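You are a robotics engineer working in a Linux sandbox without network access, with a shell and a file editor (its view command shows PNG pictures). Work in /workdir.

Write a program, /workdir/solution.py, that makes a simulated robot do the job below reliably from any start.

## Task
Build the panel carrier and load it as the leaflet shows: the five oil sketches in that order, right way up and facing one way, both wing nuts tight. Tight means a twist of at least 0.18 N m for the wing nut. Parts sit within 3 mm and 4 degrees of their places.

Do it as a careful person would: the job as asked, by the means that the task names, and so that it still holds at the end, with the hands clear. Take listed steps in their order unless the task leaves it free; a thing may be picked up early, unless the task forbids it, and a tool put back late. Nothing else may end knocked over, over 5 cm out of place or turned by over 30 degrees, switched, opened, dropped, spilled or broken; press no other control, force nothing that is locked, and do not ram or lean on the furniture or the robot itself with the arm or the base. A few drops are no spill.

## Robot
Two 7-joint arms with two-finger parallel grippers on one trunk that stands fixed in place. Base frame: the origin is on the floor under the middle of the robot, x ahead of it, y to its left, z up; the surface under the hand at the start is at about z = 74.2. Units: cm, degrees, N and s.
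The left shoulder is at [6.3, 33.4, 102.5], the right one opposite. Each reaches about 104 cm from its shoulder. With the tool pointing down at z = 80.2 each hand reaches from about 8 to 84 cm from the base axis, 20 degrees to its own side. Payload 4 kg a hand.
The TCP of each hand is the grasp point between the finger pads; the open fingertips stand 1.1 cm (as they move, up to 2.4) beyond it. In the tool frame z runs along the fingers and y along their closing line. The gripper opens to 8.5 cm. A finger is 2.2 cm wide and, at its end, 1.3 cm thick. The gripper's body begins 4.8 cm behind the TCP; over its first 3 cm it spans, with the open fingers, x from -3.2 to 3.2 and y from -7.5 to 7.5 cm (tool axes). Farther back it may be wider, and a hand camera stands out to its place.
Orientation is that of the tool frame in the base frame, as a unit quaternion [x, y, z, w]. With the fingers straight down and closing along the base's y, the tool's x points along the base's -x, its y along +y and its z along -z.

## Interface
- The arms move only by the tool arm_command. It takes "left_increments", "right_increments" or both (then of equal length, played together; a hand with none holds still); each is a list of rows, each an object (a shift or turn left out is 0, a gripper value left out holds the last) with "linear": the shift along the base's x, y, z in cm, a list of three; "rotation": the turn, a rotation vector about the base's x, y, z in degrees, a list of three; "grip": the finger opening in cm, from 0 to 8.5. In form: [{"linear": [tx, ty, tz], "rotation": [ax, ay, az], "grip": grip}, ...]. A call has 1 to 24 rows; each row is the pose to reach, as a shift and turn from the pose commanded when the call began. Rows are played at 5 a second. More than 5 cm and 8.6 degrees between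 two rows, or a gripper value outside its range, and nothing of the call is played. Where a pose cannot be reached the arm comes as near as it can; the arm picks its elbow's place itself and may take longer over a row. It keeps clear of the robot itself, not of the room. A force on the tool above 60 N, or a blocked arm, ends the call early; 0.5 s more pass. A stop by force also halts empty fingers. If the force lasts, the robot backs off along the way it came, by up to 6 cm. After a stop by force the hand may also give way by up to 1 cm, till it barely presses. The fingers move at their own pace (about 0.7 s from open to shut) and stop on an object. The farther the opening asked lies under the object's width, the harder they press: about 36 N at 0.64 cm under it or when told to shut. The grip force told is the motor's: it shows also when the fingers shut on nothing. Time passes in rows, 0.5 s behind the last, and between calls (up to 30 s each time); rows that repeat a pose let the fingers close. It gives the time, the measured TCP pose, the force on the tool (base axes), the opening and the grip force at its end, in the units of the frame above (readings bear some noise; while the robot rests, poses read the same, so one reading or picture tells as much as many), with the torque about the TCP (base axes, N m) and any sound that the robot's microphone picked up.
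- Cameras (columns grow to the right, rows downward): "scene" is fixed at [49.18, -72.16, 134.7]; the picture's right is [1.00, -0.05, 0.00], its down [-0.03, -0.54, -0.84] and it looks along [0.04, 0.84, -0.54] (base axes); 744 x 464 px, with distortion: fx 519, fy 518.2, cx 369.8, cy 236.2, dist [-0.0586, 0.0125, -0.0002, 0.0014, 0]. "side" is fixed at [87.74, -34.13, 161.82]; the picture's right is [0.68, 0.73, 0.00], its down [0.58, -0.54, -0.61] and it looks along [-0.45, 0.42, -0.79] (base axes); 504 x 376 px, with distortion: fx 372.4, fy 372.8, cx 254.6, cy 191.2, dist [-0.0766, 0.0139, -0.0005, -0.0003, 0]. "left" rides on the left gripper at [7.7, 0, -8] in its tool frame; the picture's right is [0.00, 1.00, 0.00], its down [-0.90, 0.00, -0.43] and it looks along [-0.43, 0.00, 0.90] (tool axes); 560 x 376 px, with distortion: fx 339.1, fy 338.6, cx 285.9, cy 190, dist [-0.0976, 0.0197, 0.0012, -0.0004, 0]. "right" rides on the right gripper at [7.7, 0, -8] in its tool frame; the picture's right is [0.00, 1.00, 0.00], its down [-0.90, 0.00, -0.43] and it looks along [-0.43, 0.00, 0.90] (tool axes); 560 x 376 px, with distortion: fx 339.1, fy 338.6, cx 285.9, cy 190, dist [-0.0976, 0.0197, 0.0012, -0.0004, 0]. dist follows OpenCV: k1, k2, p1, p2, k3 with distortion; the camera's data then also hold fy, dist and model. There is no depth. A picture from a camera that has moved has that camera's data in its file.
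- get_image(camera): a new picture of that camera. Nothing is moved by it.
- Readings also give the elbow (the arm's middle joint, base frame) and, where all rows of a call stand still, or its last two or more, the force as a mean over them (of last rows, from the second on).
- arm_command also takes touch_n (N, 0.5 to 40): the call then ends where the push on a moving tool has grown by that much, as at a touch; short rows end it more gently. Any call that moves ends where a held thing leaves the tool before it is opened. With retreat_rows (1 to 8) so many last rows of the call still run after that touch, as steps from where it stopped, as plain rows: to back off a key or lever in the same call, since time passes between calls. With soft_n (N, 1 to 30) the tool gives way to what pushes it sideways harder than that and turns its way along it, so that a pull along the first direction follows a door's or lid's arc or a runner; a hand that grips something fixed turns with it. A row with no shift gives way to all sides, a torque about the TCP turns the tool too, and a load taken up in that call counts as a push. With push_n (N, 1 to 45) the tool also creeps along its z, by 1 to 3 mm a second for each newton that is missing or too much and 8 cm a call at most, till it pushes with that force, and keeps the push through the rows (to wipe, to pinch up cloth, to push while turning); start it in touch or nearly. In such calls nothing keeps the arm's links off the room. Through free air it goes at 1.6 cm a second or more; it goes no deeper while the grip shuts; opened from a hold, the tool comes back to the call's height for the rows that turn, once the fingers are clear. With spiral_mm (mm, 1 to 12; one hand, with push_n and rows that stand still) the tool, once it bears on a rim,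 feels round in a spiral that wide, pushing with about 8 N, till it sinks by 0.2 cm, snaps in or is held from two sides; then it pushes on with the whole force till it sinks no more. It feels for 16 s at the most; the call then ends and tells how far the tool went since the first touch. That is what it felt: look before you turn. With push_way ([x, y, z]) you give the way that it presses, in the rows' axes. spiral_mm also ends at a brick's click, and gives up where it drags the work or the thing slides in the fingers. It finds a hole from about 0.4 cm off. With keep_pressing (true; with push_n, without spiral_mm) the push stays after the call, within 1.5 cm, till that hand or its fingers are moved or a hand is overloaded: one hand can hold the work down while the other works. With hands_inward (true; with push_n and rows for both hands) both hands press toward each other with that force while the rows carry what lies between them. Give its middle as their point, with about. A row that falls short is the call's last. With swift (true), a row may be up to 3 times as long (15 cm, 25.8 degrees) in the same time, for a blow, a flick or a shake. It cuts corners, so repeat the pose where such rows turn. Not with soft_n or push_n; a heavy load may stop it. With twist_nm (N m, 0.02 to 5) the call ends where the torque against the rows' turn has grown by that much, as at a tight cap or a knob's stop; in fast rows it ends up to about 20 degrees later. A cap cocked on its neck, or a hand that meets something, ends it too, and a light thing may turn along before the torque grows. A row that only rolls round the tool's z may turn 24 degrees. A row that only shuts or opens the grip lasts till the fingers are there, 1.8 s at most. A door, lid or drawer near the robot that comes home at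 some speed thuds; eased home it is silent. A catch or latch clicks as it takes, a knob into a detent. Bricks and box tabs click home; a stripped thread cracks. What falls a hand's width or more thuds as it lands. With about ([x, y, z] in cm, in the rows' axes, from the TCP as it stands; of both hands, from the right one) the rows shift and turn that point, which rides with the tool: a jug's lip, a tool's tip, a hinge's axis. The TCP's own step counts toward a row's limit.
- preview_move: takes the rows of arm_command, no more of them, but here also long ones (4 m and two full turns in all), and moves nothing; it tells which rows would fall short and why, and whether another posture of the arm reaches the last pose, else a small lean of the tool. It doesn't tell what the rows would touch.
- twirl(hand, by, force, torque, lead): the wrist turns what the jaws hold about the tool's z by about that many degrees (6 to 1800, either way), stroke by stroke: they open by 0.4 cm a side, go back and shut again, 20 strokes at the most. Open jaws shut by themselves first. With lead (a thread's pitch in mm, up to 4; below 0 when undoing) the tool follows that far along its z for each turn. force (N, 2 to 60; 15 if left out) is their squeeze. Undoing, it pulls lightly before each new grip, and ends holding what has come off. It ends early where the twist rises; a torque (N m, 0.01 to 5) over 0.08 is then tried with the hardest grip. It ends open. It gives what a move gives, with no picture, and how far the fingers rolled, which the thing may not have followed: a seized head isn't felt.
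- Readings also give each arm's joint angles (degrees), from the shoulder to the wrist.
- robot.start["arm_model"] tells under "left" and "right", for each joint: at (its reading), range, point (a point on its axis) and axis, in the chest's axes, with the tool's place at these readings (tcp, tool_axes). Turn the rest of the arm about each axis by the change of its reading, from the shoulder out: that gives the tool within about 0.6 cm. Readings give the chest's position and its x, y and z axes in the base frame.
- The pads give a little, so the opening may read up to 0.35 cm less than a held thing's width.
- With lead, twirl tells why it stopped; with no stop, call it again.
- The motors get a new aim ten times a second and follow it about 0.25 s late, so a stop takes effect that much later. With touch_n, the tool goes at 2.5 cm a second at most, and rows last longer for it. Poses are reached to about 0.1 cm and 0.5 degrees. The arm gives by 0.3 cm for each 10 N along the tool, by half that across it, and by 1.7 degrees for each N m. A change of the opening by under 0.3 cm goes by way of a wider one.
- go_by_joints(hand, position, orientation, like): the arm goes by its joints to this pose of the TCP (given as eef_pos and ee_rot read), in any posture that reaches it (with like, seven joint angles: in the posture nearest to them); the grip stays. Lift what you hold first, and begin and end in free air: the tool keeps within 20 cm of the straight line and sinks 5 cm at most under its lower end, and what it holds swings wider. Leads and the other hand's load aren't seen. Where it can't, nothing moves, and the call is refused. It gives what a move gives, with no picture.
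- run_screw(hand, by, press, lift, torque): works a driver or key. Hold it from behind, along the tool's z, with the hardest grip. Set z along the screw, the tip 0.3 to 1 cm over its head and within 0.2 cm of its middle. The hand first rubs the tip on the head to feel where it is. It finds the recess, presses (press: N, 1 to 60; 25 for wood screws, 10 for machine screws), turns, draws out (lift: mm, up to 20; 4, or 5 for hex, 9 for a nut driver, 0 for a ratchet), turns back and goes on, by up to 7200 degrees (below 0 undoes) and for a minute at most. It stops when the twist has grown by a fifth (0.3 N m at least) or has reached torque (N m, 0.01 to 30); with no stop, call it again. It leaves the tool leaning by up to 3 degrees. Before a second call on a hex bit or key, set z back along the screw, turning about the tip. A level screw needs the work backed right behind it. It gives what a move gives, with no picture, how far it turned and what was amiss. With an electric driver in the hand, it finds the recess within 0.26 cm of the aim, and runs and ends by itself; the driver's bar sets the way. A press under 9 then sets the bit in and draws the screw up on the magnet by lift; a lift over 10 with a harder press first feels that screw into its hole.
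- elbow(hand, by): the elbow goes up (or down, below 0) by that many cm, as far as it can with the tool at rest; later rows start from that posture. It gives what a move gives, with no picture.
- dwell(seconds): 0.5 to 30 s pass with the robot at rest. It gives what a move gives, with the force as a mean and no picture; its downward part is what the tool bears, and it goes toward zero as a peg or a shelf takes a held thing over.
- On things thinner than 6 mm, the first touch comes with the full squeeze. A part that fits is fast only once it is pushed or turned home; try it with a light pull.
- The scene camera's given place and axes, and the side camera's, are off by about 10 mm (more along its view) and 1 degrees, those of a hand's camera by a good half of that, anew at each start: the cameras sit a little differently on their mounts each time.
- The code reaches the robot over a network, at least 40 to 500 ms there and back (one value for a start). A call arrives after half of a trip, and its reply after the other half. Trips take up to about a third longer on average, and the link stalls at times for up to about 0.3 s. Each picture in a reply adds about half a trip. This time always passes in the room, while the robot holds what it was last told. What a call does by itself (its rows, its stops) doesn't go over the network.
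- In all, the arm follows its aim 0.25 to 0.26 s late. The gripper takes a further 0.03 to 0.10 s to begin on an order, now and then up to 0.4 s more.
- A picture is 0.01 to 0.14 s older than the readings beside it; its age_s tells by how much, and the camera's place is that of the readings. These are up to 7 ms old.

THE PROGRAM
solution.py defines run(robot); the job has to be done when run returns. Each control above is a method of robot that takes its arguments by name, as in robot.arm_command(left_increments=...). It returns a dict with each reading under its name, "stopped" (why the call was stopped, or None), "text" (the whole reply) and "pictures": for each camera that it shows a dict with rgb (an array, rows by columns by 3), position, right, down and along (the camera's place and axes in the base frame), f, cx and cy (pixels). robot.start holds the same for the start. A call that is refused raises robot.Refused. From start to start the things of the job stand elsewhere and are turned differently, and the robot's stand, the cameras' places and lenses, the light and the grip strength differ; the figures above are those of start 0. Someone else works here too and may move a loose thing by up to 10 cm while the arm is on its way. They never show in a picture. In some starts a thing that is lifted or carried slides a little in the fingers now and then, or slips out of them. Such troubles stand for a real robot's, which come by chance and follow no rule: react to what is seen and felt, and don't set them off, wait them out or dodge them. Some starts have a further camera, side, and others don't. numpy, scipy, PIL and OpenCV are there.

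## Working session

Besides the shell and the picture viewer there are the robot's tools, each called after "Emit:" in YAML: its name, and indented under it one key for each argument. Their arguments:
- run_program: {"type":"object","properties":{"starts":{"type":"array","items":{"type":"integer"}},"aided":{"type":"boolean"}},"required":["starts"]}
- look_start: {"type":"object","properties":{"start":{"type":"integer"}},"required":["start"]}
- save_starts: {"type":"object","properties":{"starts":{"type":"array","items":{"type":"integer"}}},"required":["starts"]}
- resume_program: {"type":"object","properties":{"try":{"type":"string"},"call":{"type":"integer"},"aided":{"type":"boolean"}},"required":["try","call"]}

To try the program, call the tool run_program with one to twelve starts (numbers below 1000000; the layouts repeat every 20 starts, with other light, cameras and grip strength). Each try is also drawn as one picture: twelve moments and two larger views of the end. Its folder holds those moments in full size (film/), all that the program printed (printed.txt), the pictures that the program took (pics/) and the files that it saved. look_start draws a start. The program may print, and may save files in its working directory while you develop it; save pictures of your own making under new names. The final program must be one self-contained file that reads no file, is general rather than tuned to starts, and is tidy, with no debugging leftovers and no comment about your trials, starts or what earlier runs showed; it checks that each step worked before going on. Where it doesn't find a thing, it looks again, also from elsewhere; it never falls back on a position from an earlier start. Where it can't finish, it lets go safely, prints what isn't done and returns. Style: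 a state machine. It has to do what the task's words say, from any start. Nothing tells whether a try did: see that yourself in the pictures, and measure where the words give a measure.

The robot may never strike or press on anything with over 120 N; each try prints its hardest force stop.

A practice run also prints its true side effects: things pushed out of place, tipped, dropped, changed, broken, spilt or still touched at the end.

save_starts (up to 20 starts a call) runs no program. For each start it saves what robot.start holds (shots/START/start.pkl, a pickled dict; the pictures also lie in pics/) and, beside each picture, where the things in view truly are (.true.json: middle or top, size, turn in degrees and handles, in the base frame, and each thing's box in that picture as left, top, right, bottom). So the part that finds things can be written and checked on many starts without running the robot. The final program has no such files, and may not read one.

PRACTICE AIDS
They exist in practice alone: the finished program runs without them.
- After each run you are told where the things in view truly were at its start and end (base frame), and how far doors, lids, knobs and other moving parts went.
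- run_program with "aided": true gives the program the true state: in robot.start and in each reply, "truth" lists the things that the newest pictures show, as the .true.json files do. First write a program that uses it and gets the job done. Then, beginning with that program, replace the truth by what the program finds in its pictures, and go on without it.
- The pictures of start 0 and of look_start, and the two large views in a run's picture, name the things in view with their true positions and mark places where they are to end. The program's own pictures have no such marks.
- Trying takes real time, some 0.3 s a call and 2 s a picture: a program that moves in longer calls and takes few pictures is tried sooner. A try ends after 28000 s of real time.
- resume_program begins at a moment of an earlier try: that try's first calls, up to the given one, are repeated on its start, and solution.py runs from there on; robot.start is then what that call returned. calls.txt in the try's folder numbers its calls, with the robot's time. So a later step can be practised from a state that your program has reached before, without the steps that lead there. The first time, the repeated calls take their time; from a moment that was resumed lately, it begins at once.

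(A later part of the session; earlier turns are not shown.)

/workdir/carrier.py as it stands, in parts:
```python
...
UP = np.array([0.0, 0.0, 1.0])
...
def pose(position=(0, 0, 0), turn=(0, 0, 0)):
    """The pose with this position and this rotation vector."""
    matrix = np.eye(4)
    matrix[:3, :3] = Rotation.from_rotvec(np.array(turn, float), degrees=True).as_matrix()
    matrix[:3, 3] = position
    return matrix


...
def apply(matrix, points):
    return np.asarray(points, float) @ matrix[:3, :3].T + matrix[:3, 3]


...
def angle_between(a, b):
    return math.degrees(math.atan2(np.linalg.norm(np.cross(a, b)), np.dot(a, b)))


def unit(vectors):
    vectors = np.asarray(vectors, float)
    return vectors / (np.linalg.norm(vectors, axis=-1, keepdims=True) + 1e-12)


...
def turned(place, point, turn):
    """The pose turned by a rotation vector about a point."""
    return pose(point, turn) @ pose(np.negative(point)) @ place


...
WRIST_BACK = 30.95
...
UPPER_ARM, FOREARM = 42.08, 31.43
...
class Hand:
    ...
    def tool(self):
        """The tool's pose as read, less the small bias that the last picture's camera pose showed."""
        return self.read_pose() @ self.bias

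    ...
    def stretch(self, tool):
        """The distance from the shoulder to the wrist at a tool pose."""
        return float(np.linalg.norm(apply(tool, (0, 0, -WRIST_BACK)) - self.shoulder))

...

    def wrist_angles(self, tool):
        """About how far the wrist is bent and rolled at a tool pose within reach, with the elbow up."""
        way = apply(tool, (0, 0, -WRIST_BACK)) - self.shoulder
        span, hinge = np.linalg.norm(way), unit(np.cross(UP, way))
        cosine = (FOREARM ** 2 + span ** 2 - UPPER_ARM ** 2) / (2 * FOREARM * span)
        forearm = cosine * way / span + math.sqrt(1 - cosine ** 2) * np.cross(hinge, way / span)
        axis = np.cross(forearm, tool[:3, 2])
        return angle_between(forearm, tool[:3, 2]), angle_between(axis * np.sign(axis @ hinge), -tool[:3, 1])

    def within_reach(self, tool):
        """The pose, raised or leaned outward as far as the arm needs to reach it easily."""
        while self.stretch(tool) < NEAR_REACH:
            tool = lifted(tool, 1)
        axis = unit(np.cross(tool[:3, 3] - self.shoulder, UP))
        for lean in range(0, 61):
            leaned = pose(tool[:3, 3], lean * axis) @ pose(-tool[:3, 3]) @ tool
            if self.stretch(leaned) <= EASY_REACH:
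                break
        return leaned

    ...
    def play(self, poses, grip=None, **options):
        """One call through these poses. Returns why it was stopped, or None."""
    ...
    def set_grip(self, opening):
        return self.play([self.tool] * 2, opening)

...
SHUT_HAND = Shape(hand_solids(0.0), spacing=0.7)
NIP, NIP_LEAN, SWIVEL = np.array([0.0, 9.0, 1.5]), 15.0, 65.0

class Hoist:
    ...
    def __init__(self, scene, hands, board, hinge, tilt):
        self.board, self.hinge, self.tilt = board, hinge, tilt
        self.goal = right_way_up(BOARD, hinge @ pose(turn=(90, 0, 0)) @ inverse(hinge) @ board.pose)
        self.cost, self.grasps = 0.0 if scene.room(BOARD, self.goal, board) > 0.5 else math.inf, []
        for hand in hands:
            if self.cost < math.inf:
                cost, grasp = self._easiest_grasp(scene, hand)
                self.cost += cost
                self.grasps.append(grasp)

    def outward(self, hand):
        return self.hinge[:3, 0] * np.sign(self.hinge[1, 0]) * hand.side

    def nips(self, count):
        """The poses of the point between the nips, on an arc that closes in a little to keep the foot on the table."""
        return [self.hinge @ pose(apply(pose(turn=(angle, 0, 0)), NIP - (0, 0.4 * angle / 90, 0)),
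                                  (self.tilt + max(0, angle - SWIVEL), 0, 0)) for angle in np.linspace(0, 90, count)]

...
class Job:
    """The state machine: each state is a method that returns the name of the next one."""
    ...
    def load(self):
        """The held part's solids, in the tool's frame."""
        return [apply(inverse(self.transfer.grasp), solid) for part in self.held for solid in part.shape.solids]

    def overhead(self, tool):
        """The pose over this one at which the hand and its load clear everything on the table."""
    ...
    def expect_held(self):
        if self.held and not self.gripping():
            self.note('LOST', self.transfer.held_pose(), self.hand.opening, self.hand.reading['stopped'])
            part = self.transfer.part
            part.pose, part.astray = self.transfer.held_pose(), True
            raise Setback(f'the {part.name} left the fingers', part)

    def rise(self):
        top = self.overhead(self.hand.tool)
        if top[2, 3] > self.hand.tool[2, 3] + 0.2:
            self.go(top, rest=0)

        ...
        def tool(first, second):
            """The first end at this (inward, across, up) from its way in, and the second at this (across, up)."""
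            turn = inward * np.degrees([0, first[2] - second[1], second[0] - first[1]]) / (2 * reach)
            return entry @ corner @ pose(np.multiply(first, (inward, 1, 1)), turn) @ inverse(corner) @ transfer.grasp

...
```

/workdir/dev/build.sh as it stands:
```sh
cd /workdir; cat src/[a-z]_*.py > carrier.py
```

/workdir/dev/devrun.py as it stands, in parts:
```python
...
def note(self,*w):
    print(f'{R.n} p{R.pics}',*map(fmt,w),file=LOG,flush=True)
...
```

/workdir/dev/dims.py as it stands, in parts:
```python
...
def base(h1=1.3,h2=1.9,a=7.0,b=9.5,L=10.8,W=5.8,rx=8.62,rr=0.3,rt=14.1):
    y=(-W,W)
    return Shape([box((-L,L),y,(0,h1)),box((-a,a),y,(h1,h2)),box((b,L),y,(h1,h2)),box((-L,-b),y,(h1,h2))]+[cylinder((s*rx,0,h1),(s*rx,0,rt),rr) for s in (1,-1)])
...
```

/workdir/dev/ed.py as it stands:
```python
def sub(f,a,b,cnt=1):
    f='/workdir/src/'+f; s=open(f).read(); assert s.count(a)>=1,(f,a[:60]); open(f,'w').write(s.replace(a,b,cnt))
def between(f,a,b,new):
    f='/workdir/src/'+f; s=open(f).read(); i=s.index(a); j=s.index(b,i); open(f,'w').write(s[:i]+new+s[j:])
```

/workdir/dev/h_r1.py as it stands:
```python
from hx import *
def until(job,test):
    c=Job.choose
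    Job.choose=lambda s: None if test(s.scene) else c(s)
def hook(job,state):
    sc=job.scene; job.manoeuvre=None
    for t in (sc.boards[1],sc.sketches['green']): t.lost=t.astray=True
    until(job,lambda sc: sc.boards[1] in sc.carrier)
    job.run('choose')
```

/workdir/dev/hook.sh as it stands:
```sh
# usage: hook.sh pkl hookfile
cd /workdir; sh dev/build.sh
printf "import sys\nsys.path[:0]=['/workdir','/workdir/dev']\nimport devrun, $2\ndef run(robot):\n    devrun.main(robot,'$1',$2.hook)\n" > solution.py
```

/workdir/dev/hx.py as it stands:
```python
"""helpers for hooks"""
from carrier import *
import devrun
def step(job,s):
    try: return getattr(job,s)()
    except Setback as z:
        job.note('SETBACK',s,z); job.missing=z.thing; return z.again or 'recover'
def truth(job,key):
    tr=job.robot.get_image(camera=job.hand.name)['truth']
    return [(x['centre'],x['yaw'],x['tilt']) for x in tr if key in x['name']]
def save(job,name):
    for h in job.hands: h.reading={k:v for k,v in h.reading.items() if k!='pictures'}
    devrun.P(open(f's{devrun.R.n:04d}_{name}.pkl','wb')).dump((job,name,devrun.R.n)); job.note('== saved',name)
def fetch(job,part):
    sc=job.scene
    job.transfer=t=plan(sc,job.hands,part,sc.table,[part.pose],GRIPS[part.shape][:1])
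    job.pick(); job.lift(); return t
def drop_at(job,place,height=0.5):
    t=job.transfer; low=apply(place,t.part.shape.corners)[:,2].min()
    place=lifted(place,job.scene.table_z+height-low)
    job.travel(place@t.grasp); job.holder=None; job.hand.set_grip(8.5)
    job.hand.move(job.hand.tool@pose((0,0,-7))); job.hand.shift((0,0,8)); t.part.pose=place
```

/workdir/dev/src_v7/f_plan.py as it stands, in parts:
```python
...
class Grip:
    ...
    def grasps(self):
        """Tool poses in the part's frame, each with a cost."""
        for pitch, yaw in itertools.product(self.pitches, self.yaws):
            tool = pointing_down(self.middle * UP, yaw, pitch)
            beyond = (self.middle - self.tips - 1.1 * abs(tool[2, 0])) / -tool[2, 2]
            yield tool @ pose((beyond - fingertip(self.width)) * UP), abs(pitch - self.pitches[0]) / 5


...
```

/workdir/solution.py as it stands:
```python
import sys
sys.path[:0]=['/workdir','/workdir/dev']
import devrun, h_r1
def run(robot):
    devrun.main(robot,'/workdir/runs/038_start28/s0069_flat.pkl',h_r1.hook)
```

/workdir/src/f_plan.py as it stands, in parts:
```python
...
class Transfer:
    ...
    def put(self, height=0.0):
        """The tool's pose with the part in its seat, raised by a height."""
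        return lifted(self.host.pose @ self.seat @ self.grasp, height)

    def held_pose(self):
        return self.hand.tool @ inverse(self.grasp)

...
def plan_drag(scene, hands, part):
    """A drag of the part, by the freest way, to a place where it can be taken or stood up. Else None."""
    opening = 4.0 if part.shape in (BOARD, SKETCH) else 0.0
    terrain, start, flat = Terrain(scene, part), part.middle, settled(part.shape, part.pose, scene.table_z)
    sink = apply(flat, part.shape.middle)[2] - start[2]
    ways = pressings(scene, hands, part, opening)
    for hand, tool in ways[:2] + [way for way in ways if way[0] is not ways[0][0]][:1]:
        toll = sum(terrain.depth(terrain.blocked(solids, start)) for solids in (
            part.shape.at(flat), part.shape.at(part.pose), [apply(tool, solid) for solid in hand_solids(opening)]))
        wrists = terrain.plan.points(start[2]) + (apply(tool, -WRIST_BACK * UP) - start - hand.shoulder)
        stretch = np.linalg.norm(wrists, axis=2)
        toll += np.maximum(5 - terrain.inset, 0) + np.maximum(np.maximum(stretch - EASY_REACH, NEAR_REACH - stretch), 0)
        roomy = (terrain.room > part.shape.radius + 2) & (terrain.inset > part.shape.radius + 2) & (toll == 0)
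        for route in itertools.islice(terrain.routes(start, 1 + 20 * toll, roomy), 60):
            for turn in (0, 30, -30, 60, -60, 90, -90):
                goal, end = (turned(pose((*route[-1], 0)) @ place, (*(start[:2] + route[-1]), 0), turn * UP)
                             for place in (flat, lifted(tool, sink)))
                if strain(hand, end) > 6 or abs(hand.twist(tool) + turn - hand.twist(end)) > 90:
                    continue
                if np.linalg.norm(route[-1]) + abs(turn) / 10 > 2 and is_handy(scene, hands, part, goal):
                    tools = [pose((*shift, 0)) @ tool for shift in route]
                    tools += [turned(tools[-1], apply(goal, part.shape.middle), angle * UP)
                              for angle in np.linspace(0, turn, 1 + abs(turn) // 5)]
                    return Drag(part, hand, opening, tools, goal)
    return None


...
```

View /workdir/runs/049_start28/film.png

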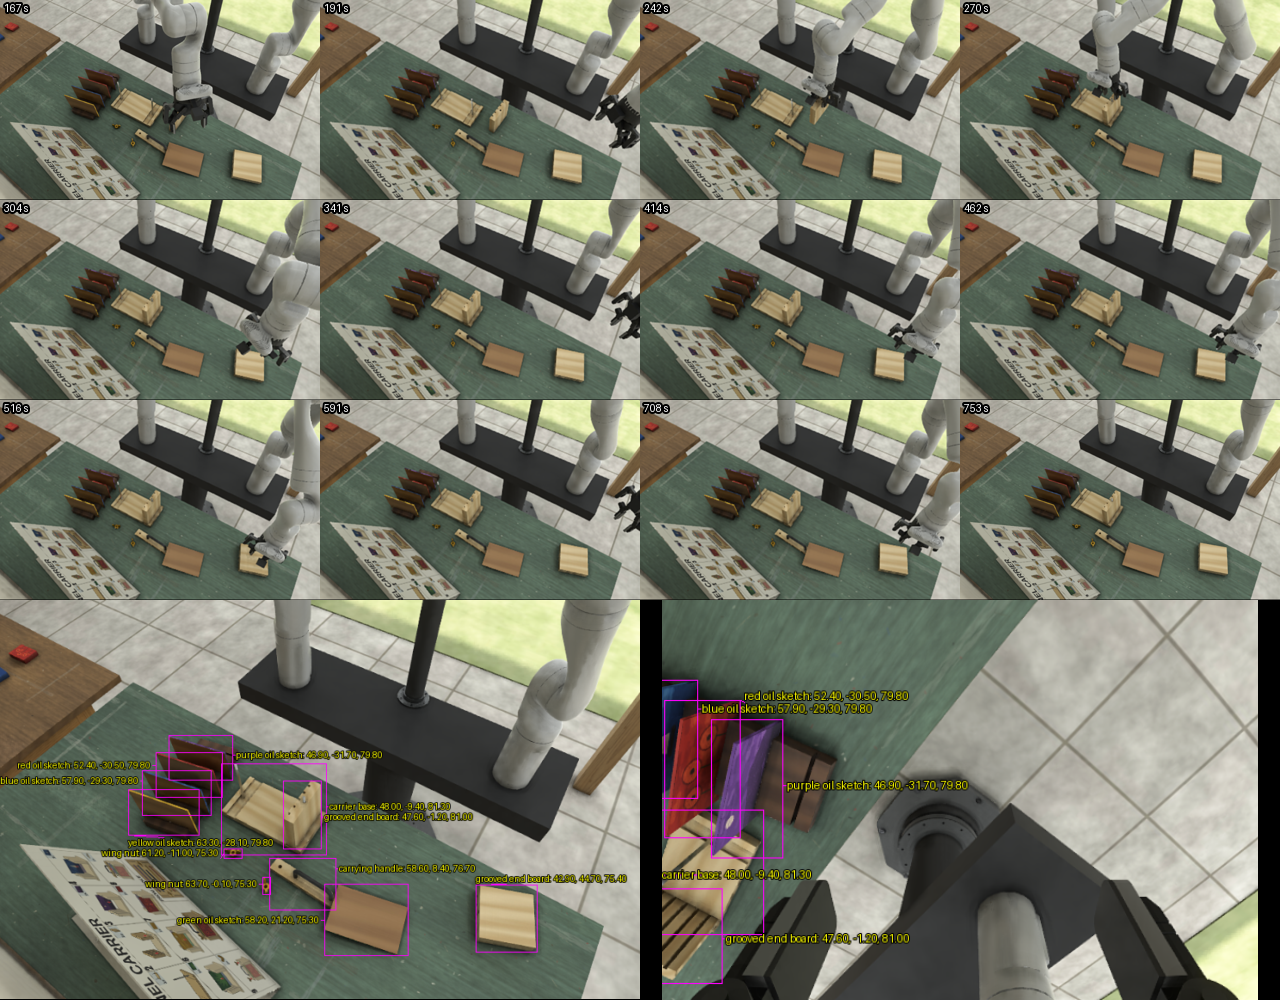

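```bash
cd /workdir/dev; python - <<'EOF'
from ed import *
sub('f_plan.py',"opening = 4.0 if part.shape in (BOARD, SKETCH) else 0.0","opening = 7.5 if part.shape in (BOARD, SKETCH) else 0.0")
sub('f_plan.py',"""                    tools += [turned(tools[-1], apply(goal, part.shape.middle), angle * UP)
                              for angle in np.linspace(0, turn, 1 + abs(turn) // 5)]
""","""                    # The part follows a turn only while it slides, so it is also led round in small circles.
                    tools += [pose((math.sin(angle * np.pi / 10), 1 - math.cos(angle * np.pi / 10), 0))
                              @ turned(tools[-1], apply(goal, part.shape.middle), angle * UP)
                              for angle in np.linspace(0, turn, 1 + 3 * abs(turn) // 10)]
""")
sub('f_plan.py',"for turn in (0, 30, -30, 60, -60, 90, -90):","for turn in (0, 20, -20, 40, -40, 60, -60, 80, -80):")
sub('f_plan.py',"1 + 3 * abs(turn) // 10)]","1 + 6 * abs(turn) // 20)]")
EOF
grep -n "pkl" ../runs/049_start28/log.txt | head -2; ls ../runs/049_start28/*.pkl | head -30 | xargs -n1 basename | tr '\n' ' '
cat > h_r2.py <<'EOF'
from h_r1 import *
def hook(job,state):
    until(job,lambda sc: sc.boards[1] in sc.carrier)
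    job.run(state)
EOF
```

```text
s0069_choose.pkl s0069_search.pkl s0079_choose.pkl s0079_search.pkl s0087_choose.pkl s0087_pick.pkl s0096_lift.pkl s0097_carry.pkl s0102_thread_board.pkl s0106_seat.pkl s0108_release.pkl s0110_check.pkl s0111_choose.pkl s0111_drag.pkl s0111_rescue.pkl s0117_choose.pkl s0117_search.pkl s0126_choose.pkl s0126_drag.pkl s0126_rescue.pkl s0131_choose.pkl s0131_search.pkl s0140_choose.pkl s0140_drag.pkl s0140_rescue.pkl s0145_choose.pkl s0145_search.pkl s0154_choose.pkl s0154_drag.pkl s0154_rescue.pkl 
```

```bash
cd /workdir; head -3 runs/049_start28/calls.txt | cut -c1-150; tail -2 runs/049_start28/calls.txt | cut -c1-150; sh dev/hook.sh /workdir/runs/049_start28/s0111_choose.pkl h_r2
```

```text
1 4.5 s arm_command
2 6.7 s arm_command
3 6.9 s get_image
252 739.0 s get_image
253 752.5 s arm_command
```

Emit:
resume_program:
  try: "049_start28"
  call: 111

```text
start 28: the program ran to its end; ended at 380 s after 42 calls; force stops 0; side effects: none; picture: runs/050_start28/film.png
truly, at the start (base frame, cm): carrier base middle [48.1, -9.4, 81.3], turned -87.0 degrees; grooved end board middle [44.4, 10.6, 79.6], turned 88.0 degrees; grooved end board middle [44.8, 26.5, 79.6], turned -71.0 degrees; purple oil sketch middle [46.9, -31.7, 79.8], turned -78.0 degrees; blue oil sketch middle [57.9, -29.3, 79.8], turned -78.0 degrees; green oil sketch middle [41.4, -32.9, 79.8], turned -78.0 degrees; yellow oil sketch middle [63.3, -28.1, 79.8], turned -78.0 degrees; red oil sketch middle [52.4, -30.5, 79.8], turned -78.0 degrees; carrying handle middle [58.6, 8.4, 76.7], turned 89.0 degrees; wing nut middle [63.7, -0.1, 75.3], turned -137.0 degrees; wing nut middle [61.2, -11.0, 75.3], turned 117.0 degrees; slotted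 drying stand middle [52.4, -30.5, 75.4], turned -78.0 degrees; leaflet middle [85.0, -7.8, 87.5], turned -98.0 degrees
truly, at the end (base frame, cm): carrier base middle [48.0, -9.4, 81.3], turned -87.0 degrees; grooved end board middle [47.5, -1.2, 81.0], turned 93.0 degrees; grooved end board middle [41.5, 46.3, 79.6], turned 166.0 degrees; purple oil sketch middle [46.9, -31.7, 79.8], turned -78.0 degrees; blue oil sketch middle [57.9, -29.3, 79.8], turned -78.0 degrees; green oil sketch middle [58.2, 21.2, 75.3], turned -75.0 degrees; yellow oil sketch middle [63.3, -28.1, 79.8], turned -78.0 degrees; red oil sketch middle [52.4, -30.5, 79.8], turned -78.0 degrees; carrying handle middle [58.6, 8.4, 76.7], turned 89.0 degrees; wing nut middle [63.7, -0.1, 75.3], turned -137.0 degrees; wing nut middle [61.2, -11.0, 75.3], turned 117.0 degrees
hoist: a move was stopped: stopped in row 1 (left hand): the arm was blocked (upper arm on the other arm); the commanded pose is now the measured one
recover: a move was stopped: stopped in row 1 (left hand): the arm was blocked (upper arm on the other arm); the commanded pose is now the measured one
recover: a move was stopped: stopped in row 1 (left hand): the arm was blocked (upper arm on the other arm); the commanded pose is now the measured one
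recover: a move was stopped: fell short
recover: a move was stopped: fell short
recover: a move was stopped: fell short
recover: a move was stopped: fell short
recover: a move was stopped: fell short
recover: a move was stopped: fell short
recover: a move was stopped: fell short
recover: a move was stopped: fell short
give_up: a move was stopped: fell short
Not done: board not fitted, handle not fitted, red not fitted, yellow not fitted, green not fitted, blue not fitted, purple not fitted, nut not fitted, nut not fitted
finish: a move was stopped: fell short
```

```bash
cd /workdir; cut -c1-420 runs/050_start28/log.txt | grep -v -E "align|lower|slide|held" | head -34
```

```text
111 p0 resume diff [-0.02 -0.00 0.00 | 0.0 0.0 0.0]
111 p0 resume diff [-0.03 0.01 0.01 | 0.1 0.2 -0.0]
111 p0 == choose t=0 real=76
111 p0 == rescue t=0 real=76
111 p0 == drag t=0 real=79
111 p0 drag board left [47.22 43.93 78.00 | -180.0 0.0 0.0] [48.62 44.63 78.00 | 155.9 90.0 -0.0] 22
116 p0 dragged None [48.52 44.71 78.01 | -169.3 -60.8 -0.0] [-2.9  0.7  8. ]
117 p0 dragged None [48.80 44.59 78.06 | 155.7 90.3 0.2] [0.7 1.2 7.3]
118 p0 == choose t=294 real=99
118 p0 == search t=294 real=99
127 p4 hunt board (1.19 0.81  90) (1.19 0.60  90) (1.19 0.81  90) (1.20 0.64  90) (1.19 0.60  90) (1.19 0.81  90) (1.19 0.81 R 90) (1.19 0.54 R 90)
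127 p4 search board [53.97 42.73 75.39 | -76.0 -57.6 57.6] [48.74 44.19 75.39] astray 
127 p4 == choose t=310 real=122
127 p4 == rescue t=310 real=122
127 p4 == hoist t=310 real=122
127 p4 hoist [43.51 45.66 74.20 | -0.0 -0.0 -105.6] 18 6.67 [49.34 35.83 77.41 | -139.8 77.8 -19.2] [53.59 51.03 77.41 | 153.4 36.8 11.1]
136 p4 squeeze None ([-0.32 0.03 -0.01 | 0.0 0.2 -0.1] [-0.42 -1.74  0.33]) ([0.20 -0.08 0.05 | -0.0 0.5 -0.4] [ 0.46  1.8  -0.61])
137 p4 squeeze None ([-0.19 -0.07 -0.09 | 0.0 -0.1 -0.0] [-0.6 -3.  -0.2]) ([0.25 0.02 0.04 | -0.0 0.5 -0.4] [ 0.   2.2 -1. ])
138 p4 squeeze None ([-0.28 0.44 -0.15 | -0.1 -0.0 -0.3] [-0.56 -2.62 -0.59]) ([0.20 0.07 -0.06 | 0.1 0.4 -0.6] [ 0.48  2.68 -0.6 ])
139 p4 FELL SHORT [38.73 37.85 84.21 | -130.5 68.0 -50.9] [39.13 38.86 84.20 | -130.5 67.9 -51.1] 70.13 59.77 [79.6, 73.6, -4.2, 31.9, 51.3, 69.4, -152.2] er arm; short by 0.6 cm and 0.0 degrees)
right joints allow a turn about the tool's z of: [20.0, 0.0]
the right wrist leant on something, up to 17 N
chest position: [-0.0, -0.01, 102.49]
chest axes: [[1.0, 0.0, 0.0], [0.0, 1.0, 0.0], [0.0, 0.0, 1.0]]
141 p4 SETBACK hoist a move was stopped: stopped in row 1 (left hand): the arm was blocked (upper arm on the other arm); the commanded pose is now the measured one
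141 p4 == recover t=368 real=166
142 p4 SETBACK recover a move was stopped: stopped in row 1 (left hand): the arm was blocked (upper arm on the other arm); the commanded pose is now the measured one
142 p4 == recover t=368 real=167
143 p4 SETBACK recover a move was stopped: stopped in row 1 (left hand): the arm was blocked (upper arm on the other arm); the commanded pose is now the measured one
143 p4 == recover t=369 real=168
144 p4 FELL SHORT [38.74 39.08 93.26 | -121.6 67.2 -48.4] [38.72 39.07 84.49 | -130.7 67.4 -50.9] 68.78 56.63 [88.7, 74.5, 33.1, 32.7, 12.9, 63.8, -141.5] y 2.7 cm and 3.0 degrees)
right joints allow a turn about the tool's z of: [30.0, 0.0]
the right wrist leant on something, up to 4 N
chest position: [-0.0, -0.01, 102.49]
```

View /workdir/runs/050_start28/film.png

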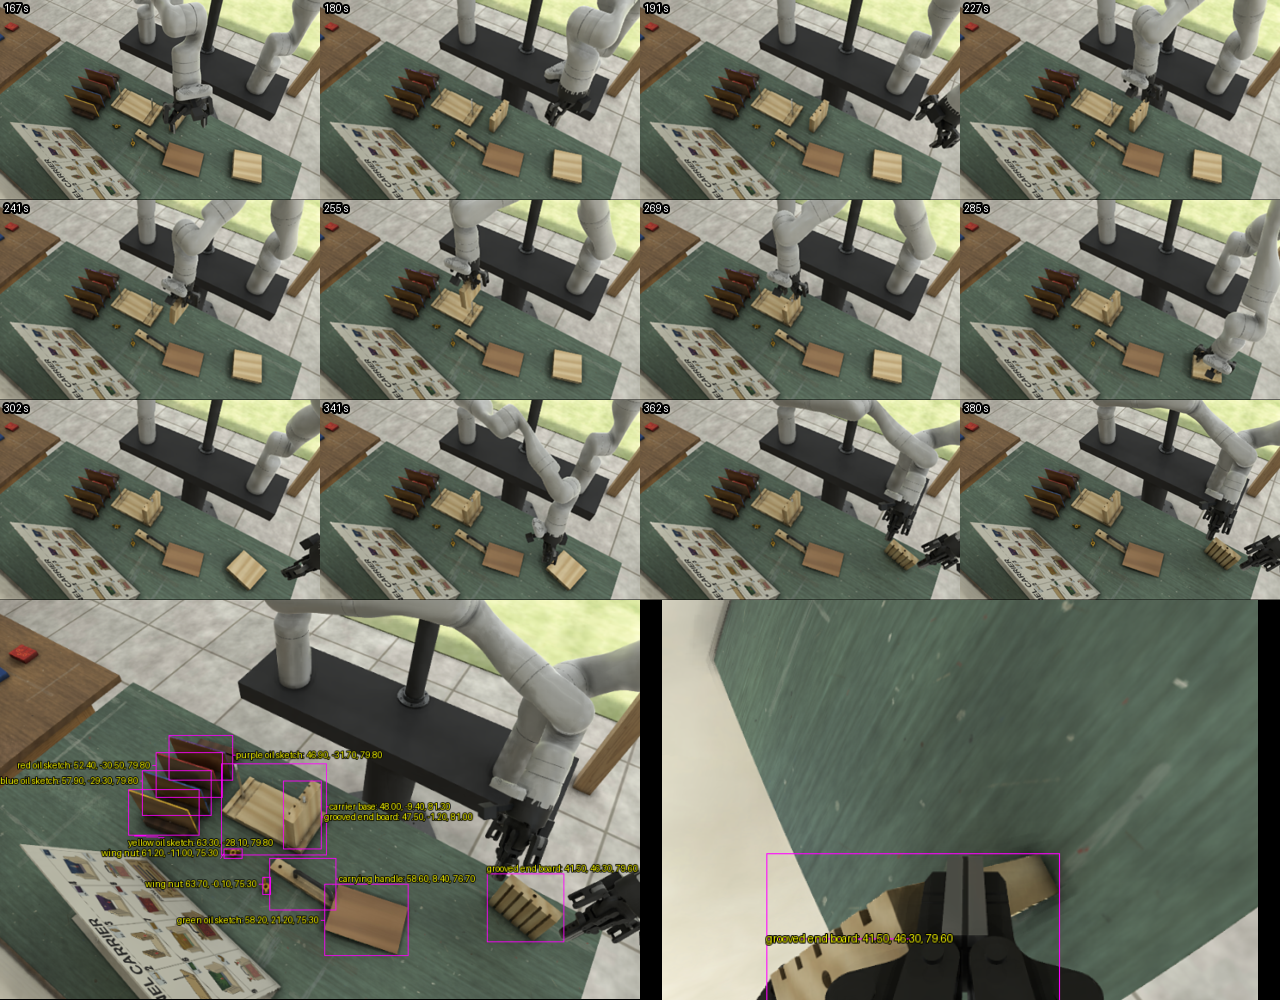

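```bash
cd /workdir/dev; python - <<'EOF'
from ed import *
between('d_hand.py',"    def wrist_angles(self, tool):","    def within_reach",'''    def joints(self, tool):
        """About where the shoulder, the raised elbow and the wrist are at a tool pose within reach."""
        wrist = apply(tool, -WRIST_BACK * UP)
        way, span = unit(wrist - self.shoulder), self.stretch(tool)
        cosine = (UPPER_ARM ** 2 + span ** 2 - FOREARM ** 2) / (2 * UPPER_ARM * span)
        upper_arm = cosine * way + math.sqrt(1 - cosine ** 2) * unit(UP - way * way[2])
        return self.shoulder, self.shoulder + UPPER_ARM * upper_arm, wrist

    def limb(self, tool):
        """Points along the arm at a tool pose within reach."""
        shoulder, elbow, wrist = self.joints(tool)
        return np.vstack([np.linspace(shoulder, elbow, 8), np.linspace(elbow, wrist, 6)])

    def wrist_angles(self, tool):
        """About how far the wrist is bent and rolled at a tool pose within reach."""
        shoulder, elbow, wrist = self.joints(tool)
        axis = np.cross(wrist - elbow, tool[:3, 2])
        axis *= np.sign(axis @ np.cross(UP, wrist - shoulder))
        return angle_between(wrist - elbow, tool[:3, 2]), angle_between(axis, -tool[:3, 1])

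''')
sub('f_plan.py',"""                self.grasps.append(grasp)
""","""                self.grasps.append(grasp)
        for nip in self.nips(3):
            if self.cost < math.inf:
                right, left = (hand.limb(nip @ grasp) for hand, grasp in zip(hands, self.grasps))
                self.cost += math.inf if cKDTree(right).query(left)[0].min() < ARMS_APART else 0
""")
sub('f_plan.py',"NIP, NIP_LEAN, SWIVEL = np.array([0.0, 9.0, 1.5]), 15.0, 65.0","NIP, NIP_LEAN, SWIVEL, ARMS_APART = np.array([0.0, 9.0, 1.5]), 15.0, 65.0, 24.0")
EOF
sh build.sh; python - <<'EOF'
import devrun, glob
from carrier import *
job,state,n=devrun.load('/workdir/runs/050_start28/s0127_hoist.pkl'); h=job.manoeuvre
for nip in h.nips(4):
    r,l=(hand.limb(nip@g) for hand,g in zip(job.hands,h.grasps)); print(cKDTree(r).query(l)[0].min(), r[-1], l[7], l[-1],[hand.wrist_angles(nip@g) for hand,g in zip(job.hands,h.grasps)])
EOF
grep -n "elbow" ../runs/050_start28/*.txt | head -3
```

```text
25.38604040902485 [ 38.28  30.61 105.84] [ 31.45  50.8  131.17] [ 46.85  61.23 105.84] [(61.193122025425076, 126.88912823083143), (42.45783998449848, 35.22685668229979)]
23.480239855900308 [ 36.29  31.17 110.07] [ 28.45  49.87 134.08] [ 44.85  61.79 110.07] [(64.66356062371592, 127.64286822817077), (46.333826616217095, 33.4494790999241)]
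20.562941166688 [ 32.57  32.21 112.65] [ 25.22  49.57 136.29] [ 41.14  62.83 112.65] [(66.64142593622208, 130.4915436910406), (48.538131404972745, 35.52816697778924)]
9.019181800215733 [ 16.8   36.62 105.9 ] [ 19.34  56.77 134.91] [ 25.37  67.24 105.9 ] [(69.41232063752628, 150.6735524128209), (51.80206826357876, 90.46453857119337)]
```

```bash
cd /workdir; sed -i 's/15.0, 65.0, 24.0/15.0, 65.0, 22.0/' src/f_plan.py; sh dev/hook.sh /workdir/runs/049_start28/s0111_choose.pkl h_r2; cd dev; (timeout 550 python t8.py board 0 1 2 3 4 5 6 7 8 9 10 11 12 13 14 15 16 17 18 19 > /tmp/a.txt 2>&1 &)
```

```text
(no output)
```

Emit:
resume_program:
  try: "049_start28"
  call: 111

```text
start 28: the program ran to its end; ended at 563 s after 92 calls; force stops 0; side effects: none; picture: runs/051_start28/film.png
truly, at the start (base frame, cm): carrier base middle [48.1, -9.4, 81.3], turned -87.0 degrees; grooved end board middle [44.4, 10.6, 79.6], turned 88.0 degrees; grooved end board middle [44.8, 26.5, 79.6], turned -71.0 degrees; purple oil sketch middle [46.9, -31.7, 79.8], turned -78.0 degrees; blue oil sketch middle [57.9, -29.3, 79.8], turned -78.0 degrees; green oil sketch middle [41.4, -32.9, 79.8], turned -78.0 degrees; yellow oil sketch middle [63.3, -28.1, 79.8], turned -78.0 degrees; red oil sketch middle [52.4, -30.5, 79.8], turned -78.0 degrees; carrying handle middle [58.6, 8.4, 76.7], turned 89.0 degrees; wing nut middle [63.7, -0.1, 75.3], turned -137.0 degrees; wing nut middle [61.2, -11.0, 75.3], turned 117.0 degrees; slotted drying stand middle [52.4, -30.5, 75.4], turned -78.0 degrees; leaflet middle [85.0, -7.8, 87.5], turned -98.0 degrees
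truly, at the end (base frame, cm): carrier base middle [48.0, -9.4, 81.3], turned -87.0 degrees; grooved end board middle [47.5, -1.2, 81.0], turned 93.0 degrees; grooved end board middle [48.4, -17.6, 81.0], turned -87.0 degrees; purple oil sketch middle [46.9, -31.7, 79.8], turned -78.0 degrees; blue oil sketch middle [57.9, -29.3, 79.8], turned -78.0 degrees; green oil sketch middle [58.2, 21.2, 75.3], turned -75.0 degrees; yellow oil sketch middle [63.3, -28.1, 79.8], turned -78.0 degrees; red oil sketch middle [52.4, -30.5, 79.8], turned -78.0 degrees; carrying handle middle [58.6, 8.4, 76.7], turned 89.0 degrees; wing nut middle [63.7, -0.1, 75.3], turned -137.0 degrees; wing nut middle [61.2, -11.0, 75.3], turned 117.0 degrees; slotted drying stand middle [52.4, -30.5, 75.4], turned -78.0 degrees; leaflet middle [85.0, -7.8, 87.5], turned -98.0 degrees
```

```bash
cd /workdir; cut -c1-260 runs/051_start28/log.txt | grep -v -E "align|lower|slide|held|hunt" | head -54; cat /tmp/a.txt
```

```text
111 p0 resume diff [-0.02 -0.02 0.02 | 0.0 0.0 0.0]
111 p0 resume diff [-0.03 0.01 0.01 | 0.1 0.2 -0.0]
111 p0 == choose t=0 real=0
111 p0 == rescue t=0 real=0
111 p0 == drag t=0 real=6
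111 p0 drag board left [47.22 43.93 78.00 | -180.0 0.0 0.0] [45.82 41.83 78.00 | 169.1 61.6 -0.0] 17
116 p0 dragged None [45.03 42.58 78.03 | -170.7 -56.7 -0.2] [-0.5  1.8  7.5]
117 p0 dragged None [45.76 41.72 78.02 | -169.0 -61.3 0.2] [-1.7  2.2  7.5]
118 p0 == choose t=296 real=28
118 p0 == search t=296 real=28
127 p4 search board [50.14 38.52 75.39 | -82.3 -43.0 43.0] [45.68 41.62 75.39] astray 
127 p4 == choose t=313 real=53
127 p4 == rescue t=313 real=53
127 p4 == drag t=313 real=58
127 p4 drag board left [45.68 41.62 78.00 | -180.0 0.0 0.0] [45.68 39.52 78.00 | -180.0 0.0 0.0] 5
131 p4 dragged None [45.79 39.72 78.03 | -179.9 0.2 -0.2] [0.64 2.69 7.44]
132 p4 == choose t=346 real=80
132 p4 == search t=346 real=80
141 p8 search board [50.21 36.67 75.39 | -82.4 -42.9 42.9] [45.76 39.79 75.39] astray 
141 p8 == choose t=363 real=105
141 p8 == rescue t=363 real=105
141 p8 == drag t=363 real=116
141 p8 drag board left [45.76 39.79 77.99 | -180.0 0.0 0.0] [48.56 39.09 77.99 | -180.0 0.0 0.0] 6
145 p8 dragged None [48.53 39.37 78.00 | -179.8 -0.2 -0.2] [-2.84  2.96  8.97]
146 p8 == choose t=403 real=140
146 p8 == search t=403 real=140
155 p12 search board [52.90 36.32 75.39 | -82.4 -42.9 42.9] [48.45 39.43 75.39] astray 
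155 p12 == choose t=420 real=162
155 p12 == rescue t=420 real=162
155 p12 == hoist t=420 real=163
155 p12 hoist [52.90 36.32 74.20 | 0.0 0.0 55.1] 4 6.24 [41.26 34.83 77.53 | -14.3 171.5 21.2] [50.00 47.97 77.56 | 169.3 15.7 -18.9]
164 p12 squeeze None ([0.26 0.14 -0.11 | 0.2 0.3 0.1] [-0.9  -1.48  0.15]) ([-0.31 -0.07 0.07 | -0.4 -0.5 -0.1] [ 0.94  1.3  -0.32])
165 p12 squeeze None ([0.33 0.03 -0.08 | -0.0 0.1 -0.3] [-2.6 -2.  -0.5]) ([-0.21 -0.11 0.09 | -0.5 -0.6 -0.2] [2.4 2.5 0.6])
166 p12 squeeze None ([0.26 0.13 0.02 | -0.2 0.0 0.3] [-1.45 -1.91  1.06]) ([-0.31 -0.05 0.17 | -0.6 -0.4 0.3] [2.06 1.71 1.87])
171 p12 == choose t=485 real=205
171 p12 == search t=485 real=205
180 p16 search board [54.44 35.07 74.20 | 0.0 0.0 56.0] [54.44 35.07 79.63]  
180 p16 == choose t=502 real=234
180 p16 == pick t=502 real=234
180 p16 transfer board left [54.44 35.07 74.20 | 0.0 0.0 56.0] [-8.22 0.00 1.20 | 0.0 0.0 -90.0] [-0.14 0.00 9.87 | 179.3 -0.0 15.7] 4.08
183 p17 loose board [-0.03 -0.03 0.00 | 0.0 0.0 0.0] 0.88 1.00
183 p17 facing None
186 p18 loose board [-0.01 -0.01 0.00 | 0.0 0.0 -0.0] 0.88 1.00
186 p18 loose board [0.00 0.00 0.00 | 0.0 0.0 -0.0] 0.88 1.00
189 p18 gripped None 2.40 30.10 [0.13 -0.01 0.04 | -0.0 0.3 0.1]
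190 p19 == lift t=531 real=257
191 p19 lifted None [ 0.7 -0.2 -1.5] 29.90
191 p19 == carry t=535 real=261
194 p20 carrier [0.32 0.09 0.01 | -0.0 0.0 0.1] 0.87 0.82
196 p21 carrier [-0.01 -0.00 -0.00 | -0.0 -0.0 0.0] 0.87 0.80
196 p21 == thread_board t=546 real=276
198 p21 == seat t=551 real=282
200 p21 == release t=559 real=293
202 p21 == check t=563 real=296
0 [53. 44.] room2.6 drag l 25st dep0.0 to [45. 39.] 33s | hoist c4 1s | fit
1 [29. -1.] room0.7 drag l 61st dep0.0 to [40. 28.] 31s | hoist c7 1s | fit
2 [30.  5.] room1.6 drag r 31st dep0.0 to [29.  8.] 9s | hoist c4 0s | fit
3 [53. 16.] room5.0 drag l 26st dep0.0 to [53. 16.] 8s | hoist c7 1s | fit
4 [42. 19.] room3.4 drag l 35st dep0.0 to [42. 25.] 23s | hoist c5 1s | fit
5 [45. 15.] room0.9 drag l 32st dep0.0 to [46. 20.] 9s | hoist c8 1s | fit
6 [29.  8.] room3.6 drag r 22st dep0.0 to [31. 14.] 30s | hoist c8 1s | fit
7 [26. 19.] room5.0 hoist c10 0s | fit
8 [39.  9.] room2.0 drag r 12st dep0.0 to [40. 11.] 6s | hoist c4 1s | fit
9 [35. 20.] room5.0 drag r 27st dep0.0 to [40. 25.] 16s | hoist c7 1s | fit
10 [44.  3.] room1.7 drag l 12st dep0.0 to [42.  6.] 13s | hoist c4 1s | fit
11 [40. 11.] room3.8 hoist c14 1s | fit
12 [17.  8.] room1.1 drag r 45st dep0.0 to [26. 19.] 25s | hoist c7 0s | fit
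13 [38. 30.] room1.5 drag r 8st dep0.0 to [34. 30.] 43s | hoist c7 1s | fit
14 [17. -0.] room1.8 drag l 81st dep0.0 to [40. 34.] 12s | hoist c4 1s | fit
15 [44. 25.] room5.0 drag l 14st dep0.0 to [44. 25.] 4s | hoist c7 1s | fit
16 [61. 28.] room1.4 drag l 11st dep0.0 to [62. 25.] 4s | hoist c4 1s | fit
17 [45. 27.] room5.0 drag l 18st dep0.0 to [48. 25.] 5s | hoist c3 1s | fit
```

```bash
cd /workdir/dev; python - <<'EOF'
from ed import *
sub('f_plan.py',"""                self.cost += math.inf if cKDTree(right).query(left)[0].min() < ARMS_APART else 0
""","""                gap = cKDTree(right).query(left)[0].min()
                self.cost += max(0.0, ARMS_APART + 3 - gap) * 2 if gap > ARMS_APART else math.inf
""")
EOF
cat > h_inj.py <<'EOF'
"""practice hook: lets chosen parts go once, somewhere on the way"""
from hx import *
import random
def inject(job,kinds,seed=None):
    carry=Job.carry; rnd=random.Random(seed); todo=list(kinds)
    def c(s):
        t=s.transfer; h=t.hand; key='sketch' if t.part.colour else t.part.name
        if seed is None and not hasattr(s,'seeded'): s.seeded=1; rnd.seed(int(s.scene.base.pose[0,3]*3))
        if key in todo and not getattr(t.part,'was_dropped',0):
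            todo.remove(key); t.part.was_dropped=1
            s.rise(); path=h.path(s.overhead(t.put(t.entry+2)),3.0,8)
            path=path[:max(1,int(len(path)*rnd.uniform(0.05,0.9)))]
            for k in range(0,len(path),20): h.play(path[k:k+20])
            h.set_grip(t.grip.width+0.5); s.robot.dwell(seconds=1); h.set_grip(0)
            s.note('INJECTED',t.part.name,t.held_pose()); s.expect_held()
        return carry(s)
    Job.carry=c
def hook(job,state):
    inject(job,['board','handle','nut','nut']); job.run(state)
EOF
cat hook0.sh; sh hook0.sh h_inj
```

```text
# usage: hook0.sh hookfile   (from the start)
cd /workdir; sh dev/build.sh
printf "import sys\nsys.path[:0]=['/workdir','/workdir/dev']\nimport devrun, $1\ndef run(robot):\n    devrun.main(robot,None,$1.hook)\n" > solution.py
```

Emit:
run_program:
  starts: [9,13]
  aided: true

```text
start 9: the program ran to its end; ended at 1148 s after 427 calls; force stops 0; side effects: none; picture: runs/052_start9/film.png
truly, at the start (base frame, cm): carrier base middle [44.8, -2.8, 81.3], turned -85.0 degrees; grooved end board middle [52.7, 23.2, 79.6], turned 83.0 degrees; grooved end board middle [41.1, 32.4, 79.6], turned -101.0 degrees; purple oil sketch middle [46.9, -29.3, 79.8], turned -91.0 degrees; blue oil sketch middle [58.1, -29.5, 79.8], turned -91.0 degrees; green oil sketch middle [41.3, -29.2, 79.8], turned -91.0 degrees; yellow oil sketch middle [63.7, -29.6, 79.8], turned -91.0 degrees; red oil sketch middle [52.5, -29.4, 79.8], turned -91.0 degrees; carrying handle middle [67.0, 17.3, 76.7], turned 92.0 degrees; wing nut middle [57.8, 5.0, 75.3], turned -108.0 degrees; wing nut middle [60.3, -2.1, 75.3], turned 50.0 degrees; slotted drying stand middle [52.5, -29.4,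 75.4], turned -91.0 degrees
truly, at the end (base frame, cm): carrier base middle [44.7, -2.8, 81.3], turned -85.0 degrees; grooved end board middle [44.1, 5.4, 81.0], turned 96.0 degrees; grooved end board middle [45.6, -10.9, 81.0], turned -85.0 degrees; purple oil sketch middle [48.8, -2.4, 81.0], turned -85.0 degrees; blue oil sketch middle [46.8, -2.6, 81.0], turned -85.0 degrees; green oil sketch middle [44.8, -2.7, 81.0], turned -85.0 degrees; yellow oil sketch middle [42.8, -3.0, 81.0], turned -85.0 degrees; red oil sketch middle [40.8, -3.1, 81.0], turned -85.0 degrees; carrying handle middle [67.4, 13.6, 75.2], turned 93.0 degrees; wing nut middle [57.8, 5.0, 75.3], turned -108.0 degrees; wing nut middle [60.3, -2.1, 75.3], turned 50.0 degrees; leaflet middle [85.8, 7.5, 87.5], turned -83.0 degrees
carry: the board left the fingers
drag: a move was stopped: stopped in row 3 (left hand): the held thing left the tool; the commanded pose is now the measured one
drag: a move was stopped: stopped in row 3 (left hand): the held thing left the tool; the commanded pose is now the measured one
carry: the handle left the fingers
search: the handle was not found nearby
dev stop

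start 13: the program ran to its end; ended at 1696 s after 637 calls; force stops 0; side effects: none; picture: runs/052_start13/film.png
truly, at the start (base frame, cm): carrier base middle [36.2, 5.3, 81.3], turned -167.0 degrees; grooved end board middle [39.7, 18.9, 79.6], turned 92.0 degrees; grooved end board middle [33.9, 42.9, 79.6], turned -67.0 degrees; purple oil sketch middle [38.6, -17.2, 79.8], turned -110.0 degrees; blue oil sketch middle [49.1, -21.1, 79.8], turned -110.0 degrees; green oil sketch middle [33.4, -15.3, 79.8], turned -110.0 degrees; yellow oil sketch middle [54.4, -23.1, 79.8], turned -110.0 degrees; red oil sketch middle [43.9, -19.2, 79.8], turned -110.0 degrees; carrying handle middle [47.4, 37.9, 76.7], turned 98.0 degrees; wing nut middle [51.8, 0.9, 75.3], turned 26.0 degrees; wing nut middle [58.2, 0.6, 75.3], turned 143.0 degrees; slotted drying stand middle [43.9, -19.2, 75.4], turned -110.0 degrees; leaflet middle [74.7, 8.0, 87.5], turned -85.0 degrees
truly, at the end (base frame, cm): carrier base middle [36.1, 5.4, 81.3], turned -167.0 degrees; grooved end board middle [44.1, 7.3, 81.0], turned 13.0 degrees; grooved end board middle [28.1, 3.6, 81.0], turned -167.0 degrees; purple oil sketch middle [36.9, 1.5, 81.0], turned -167.0 degrees; blue oil sketch middle [36.5, 3.5, 81.0], turned -167.0 degrees; green oil sketch middle [36.1, 5.4, 81.0], turned -167.0 degrees; yellow oil sketch middle [35.7, 7.3, 81.0], turned -167.0 degrees; red oil sketch middle [35.3, 9.3, 81.0], turned -167.0 degrees; carrying handle middle [36.2, 5.4, 88.9], turned -167.0 degrees; wing nut middle [51.8, 0.9, 75.3], turned 26.0 degrees; wing nut middle [34.9, 1.6, 86.0], turned -171.0 degrees
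carry: the board left the fingers
carry: the handle left the fingers
carry: the nut left the fingers
pick: the fingers did not get hold of the nut
pick: the fingers did not get hold of the nut
pick: the fingers did not get hold of the nut
lift: the nut left the fingers
pick: the fingers did not get hold of the nut
pick: the fingers did not get hold of the nut
pick: the fingers did not get hold of the nut
pick: the fingers did not get hold of the nut
pick: the fingers did not get hold of the nut
pick: the fingers did not get hold of the nut
Not done: nut not fitted, nut not fitted
```

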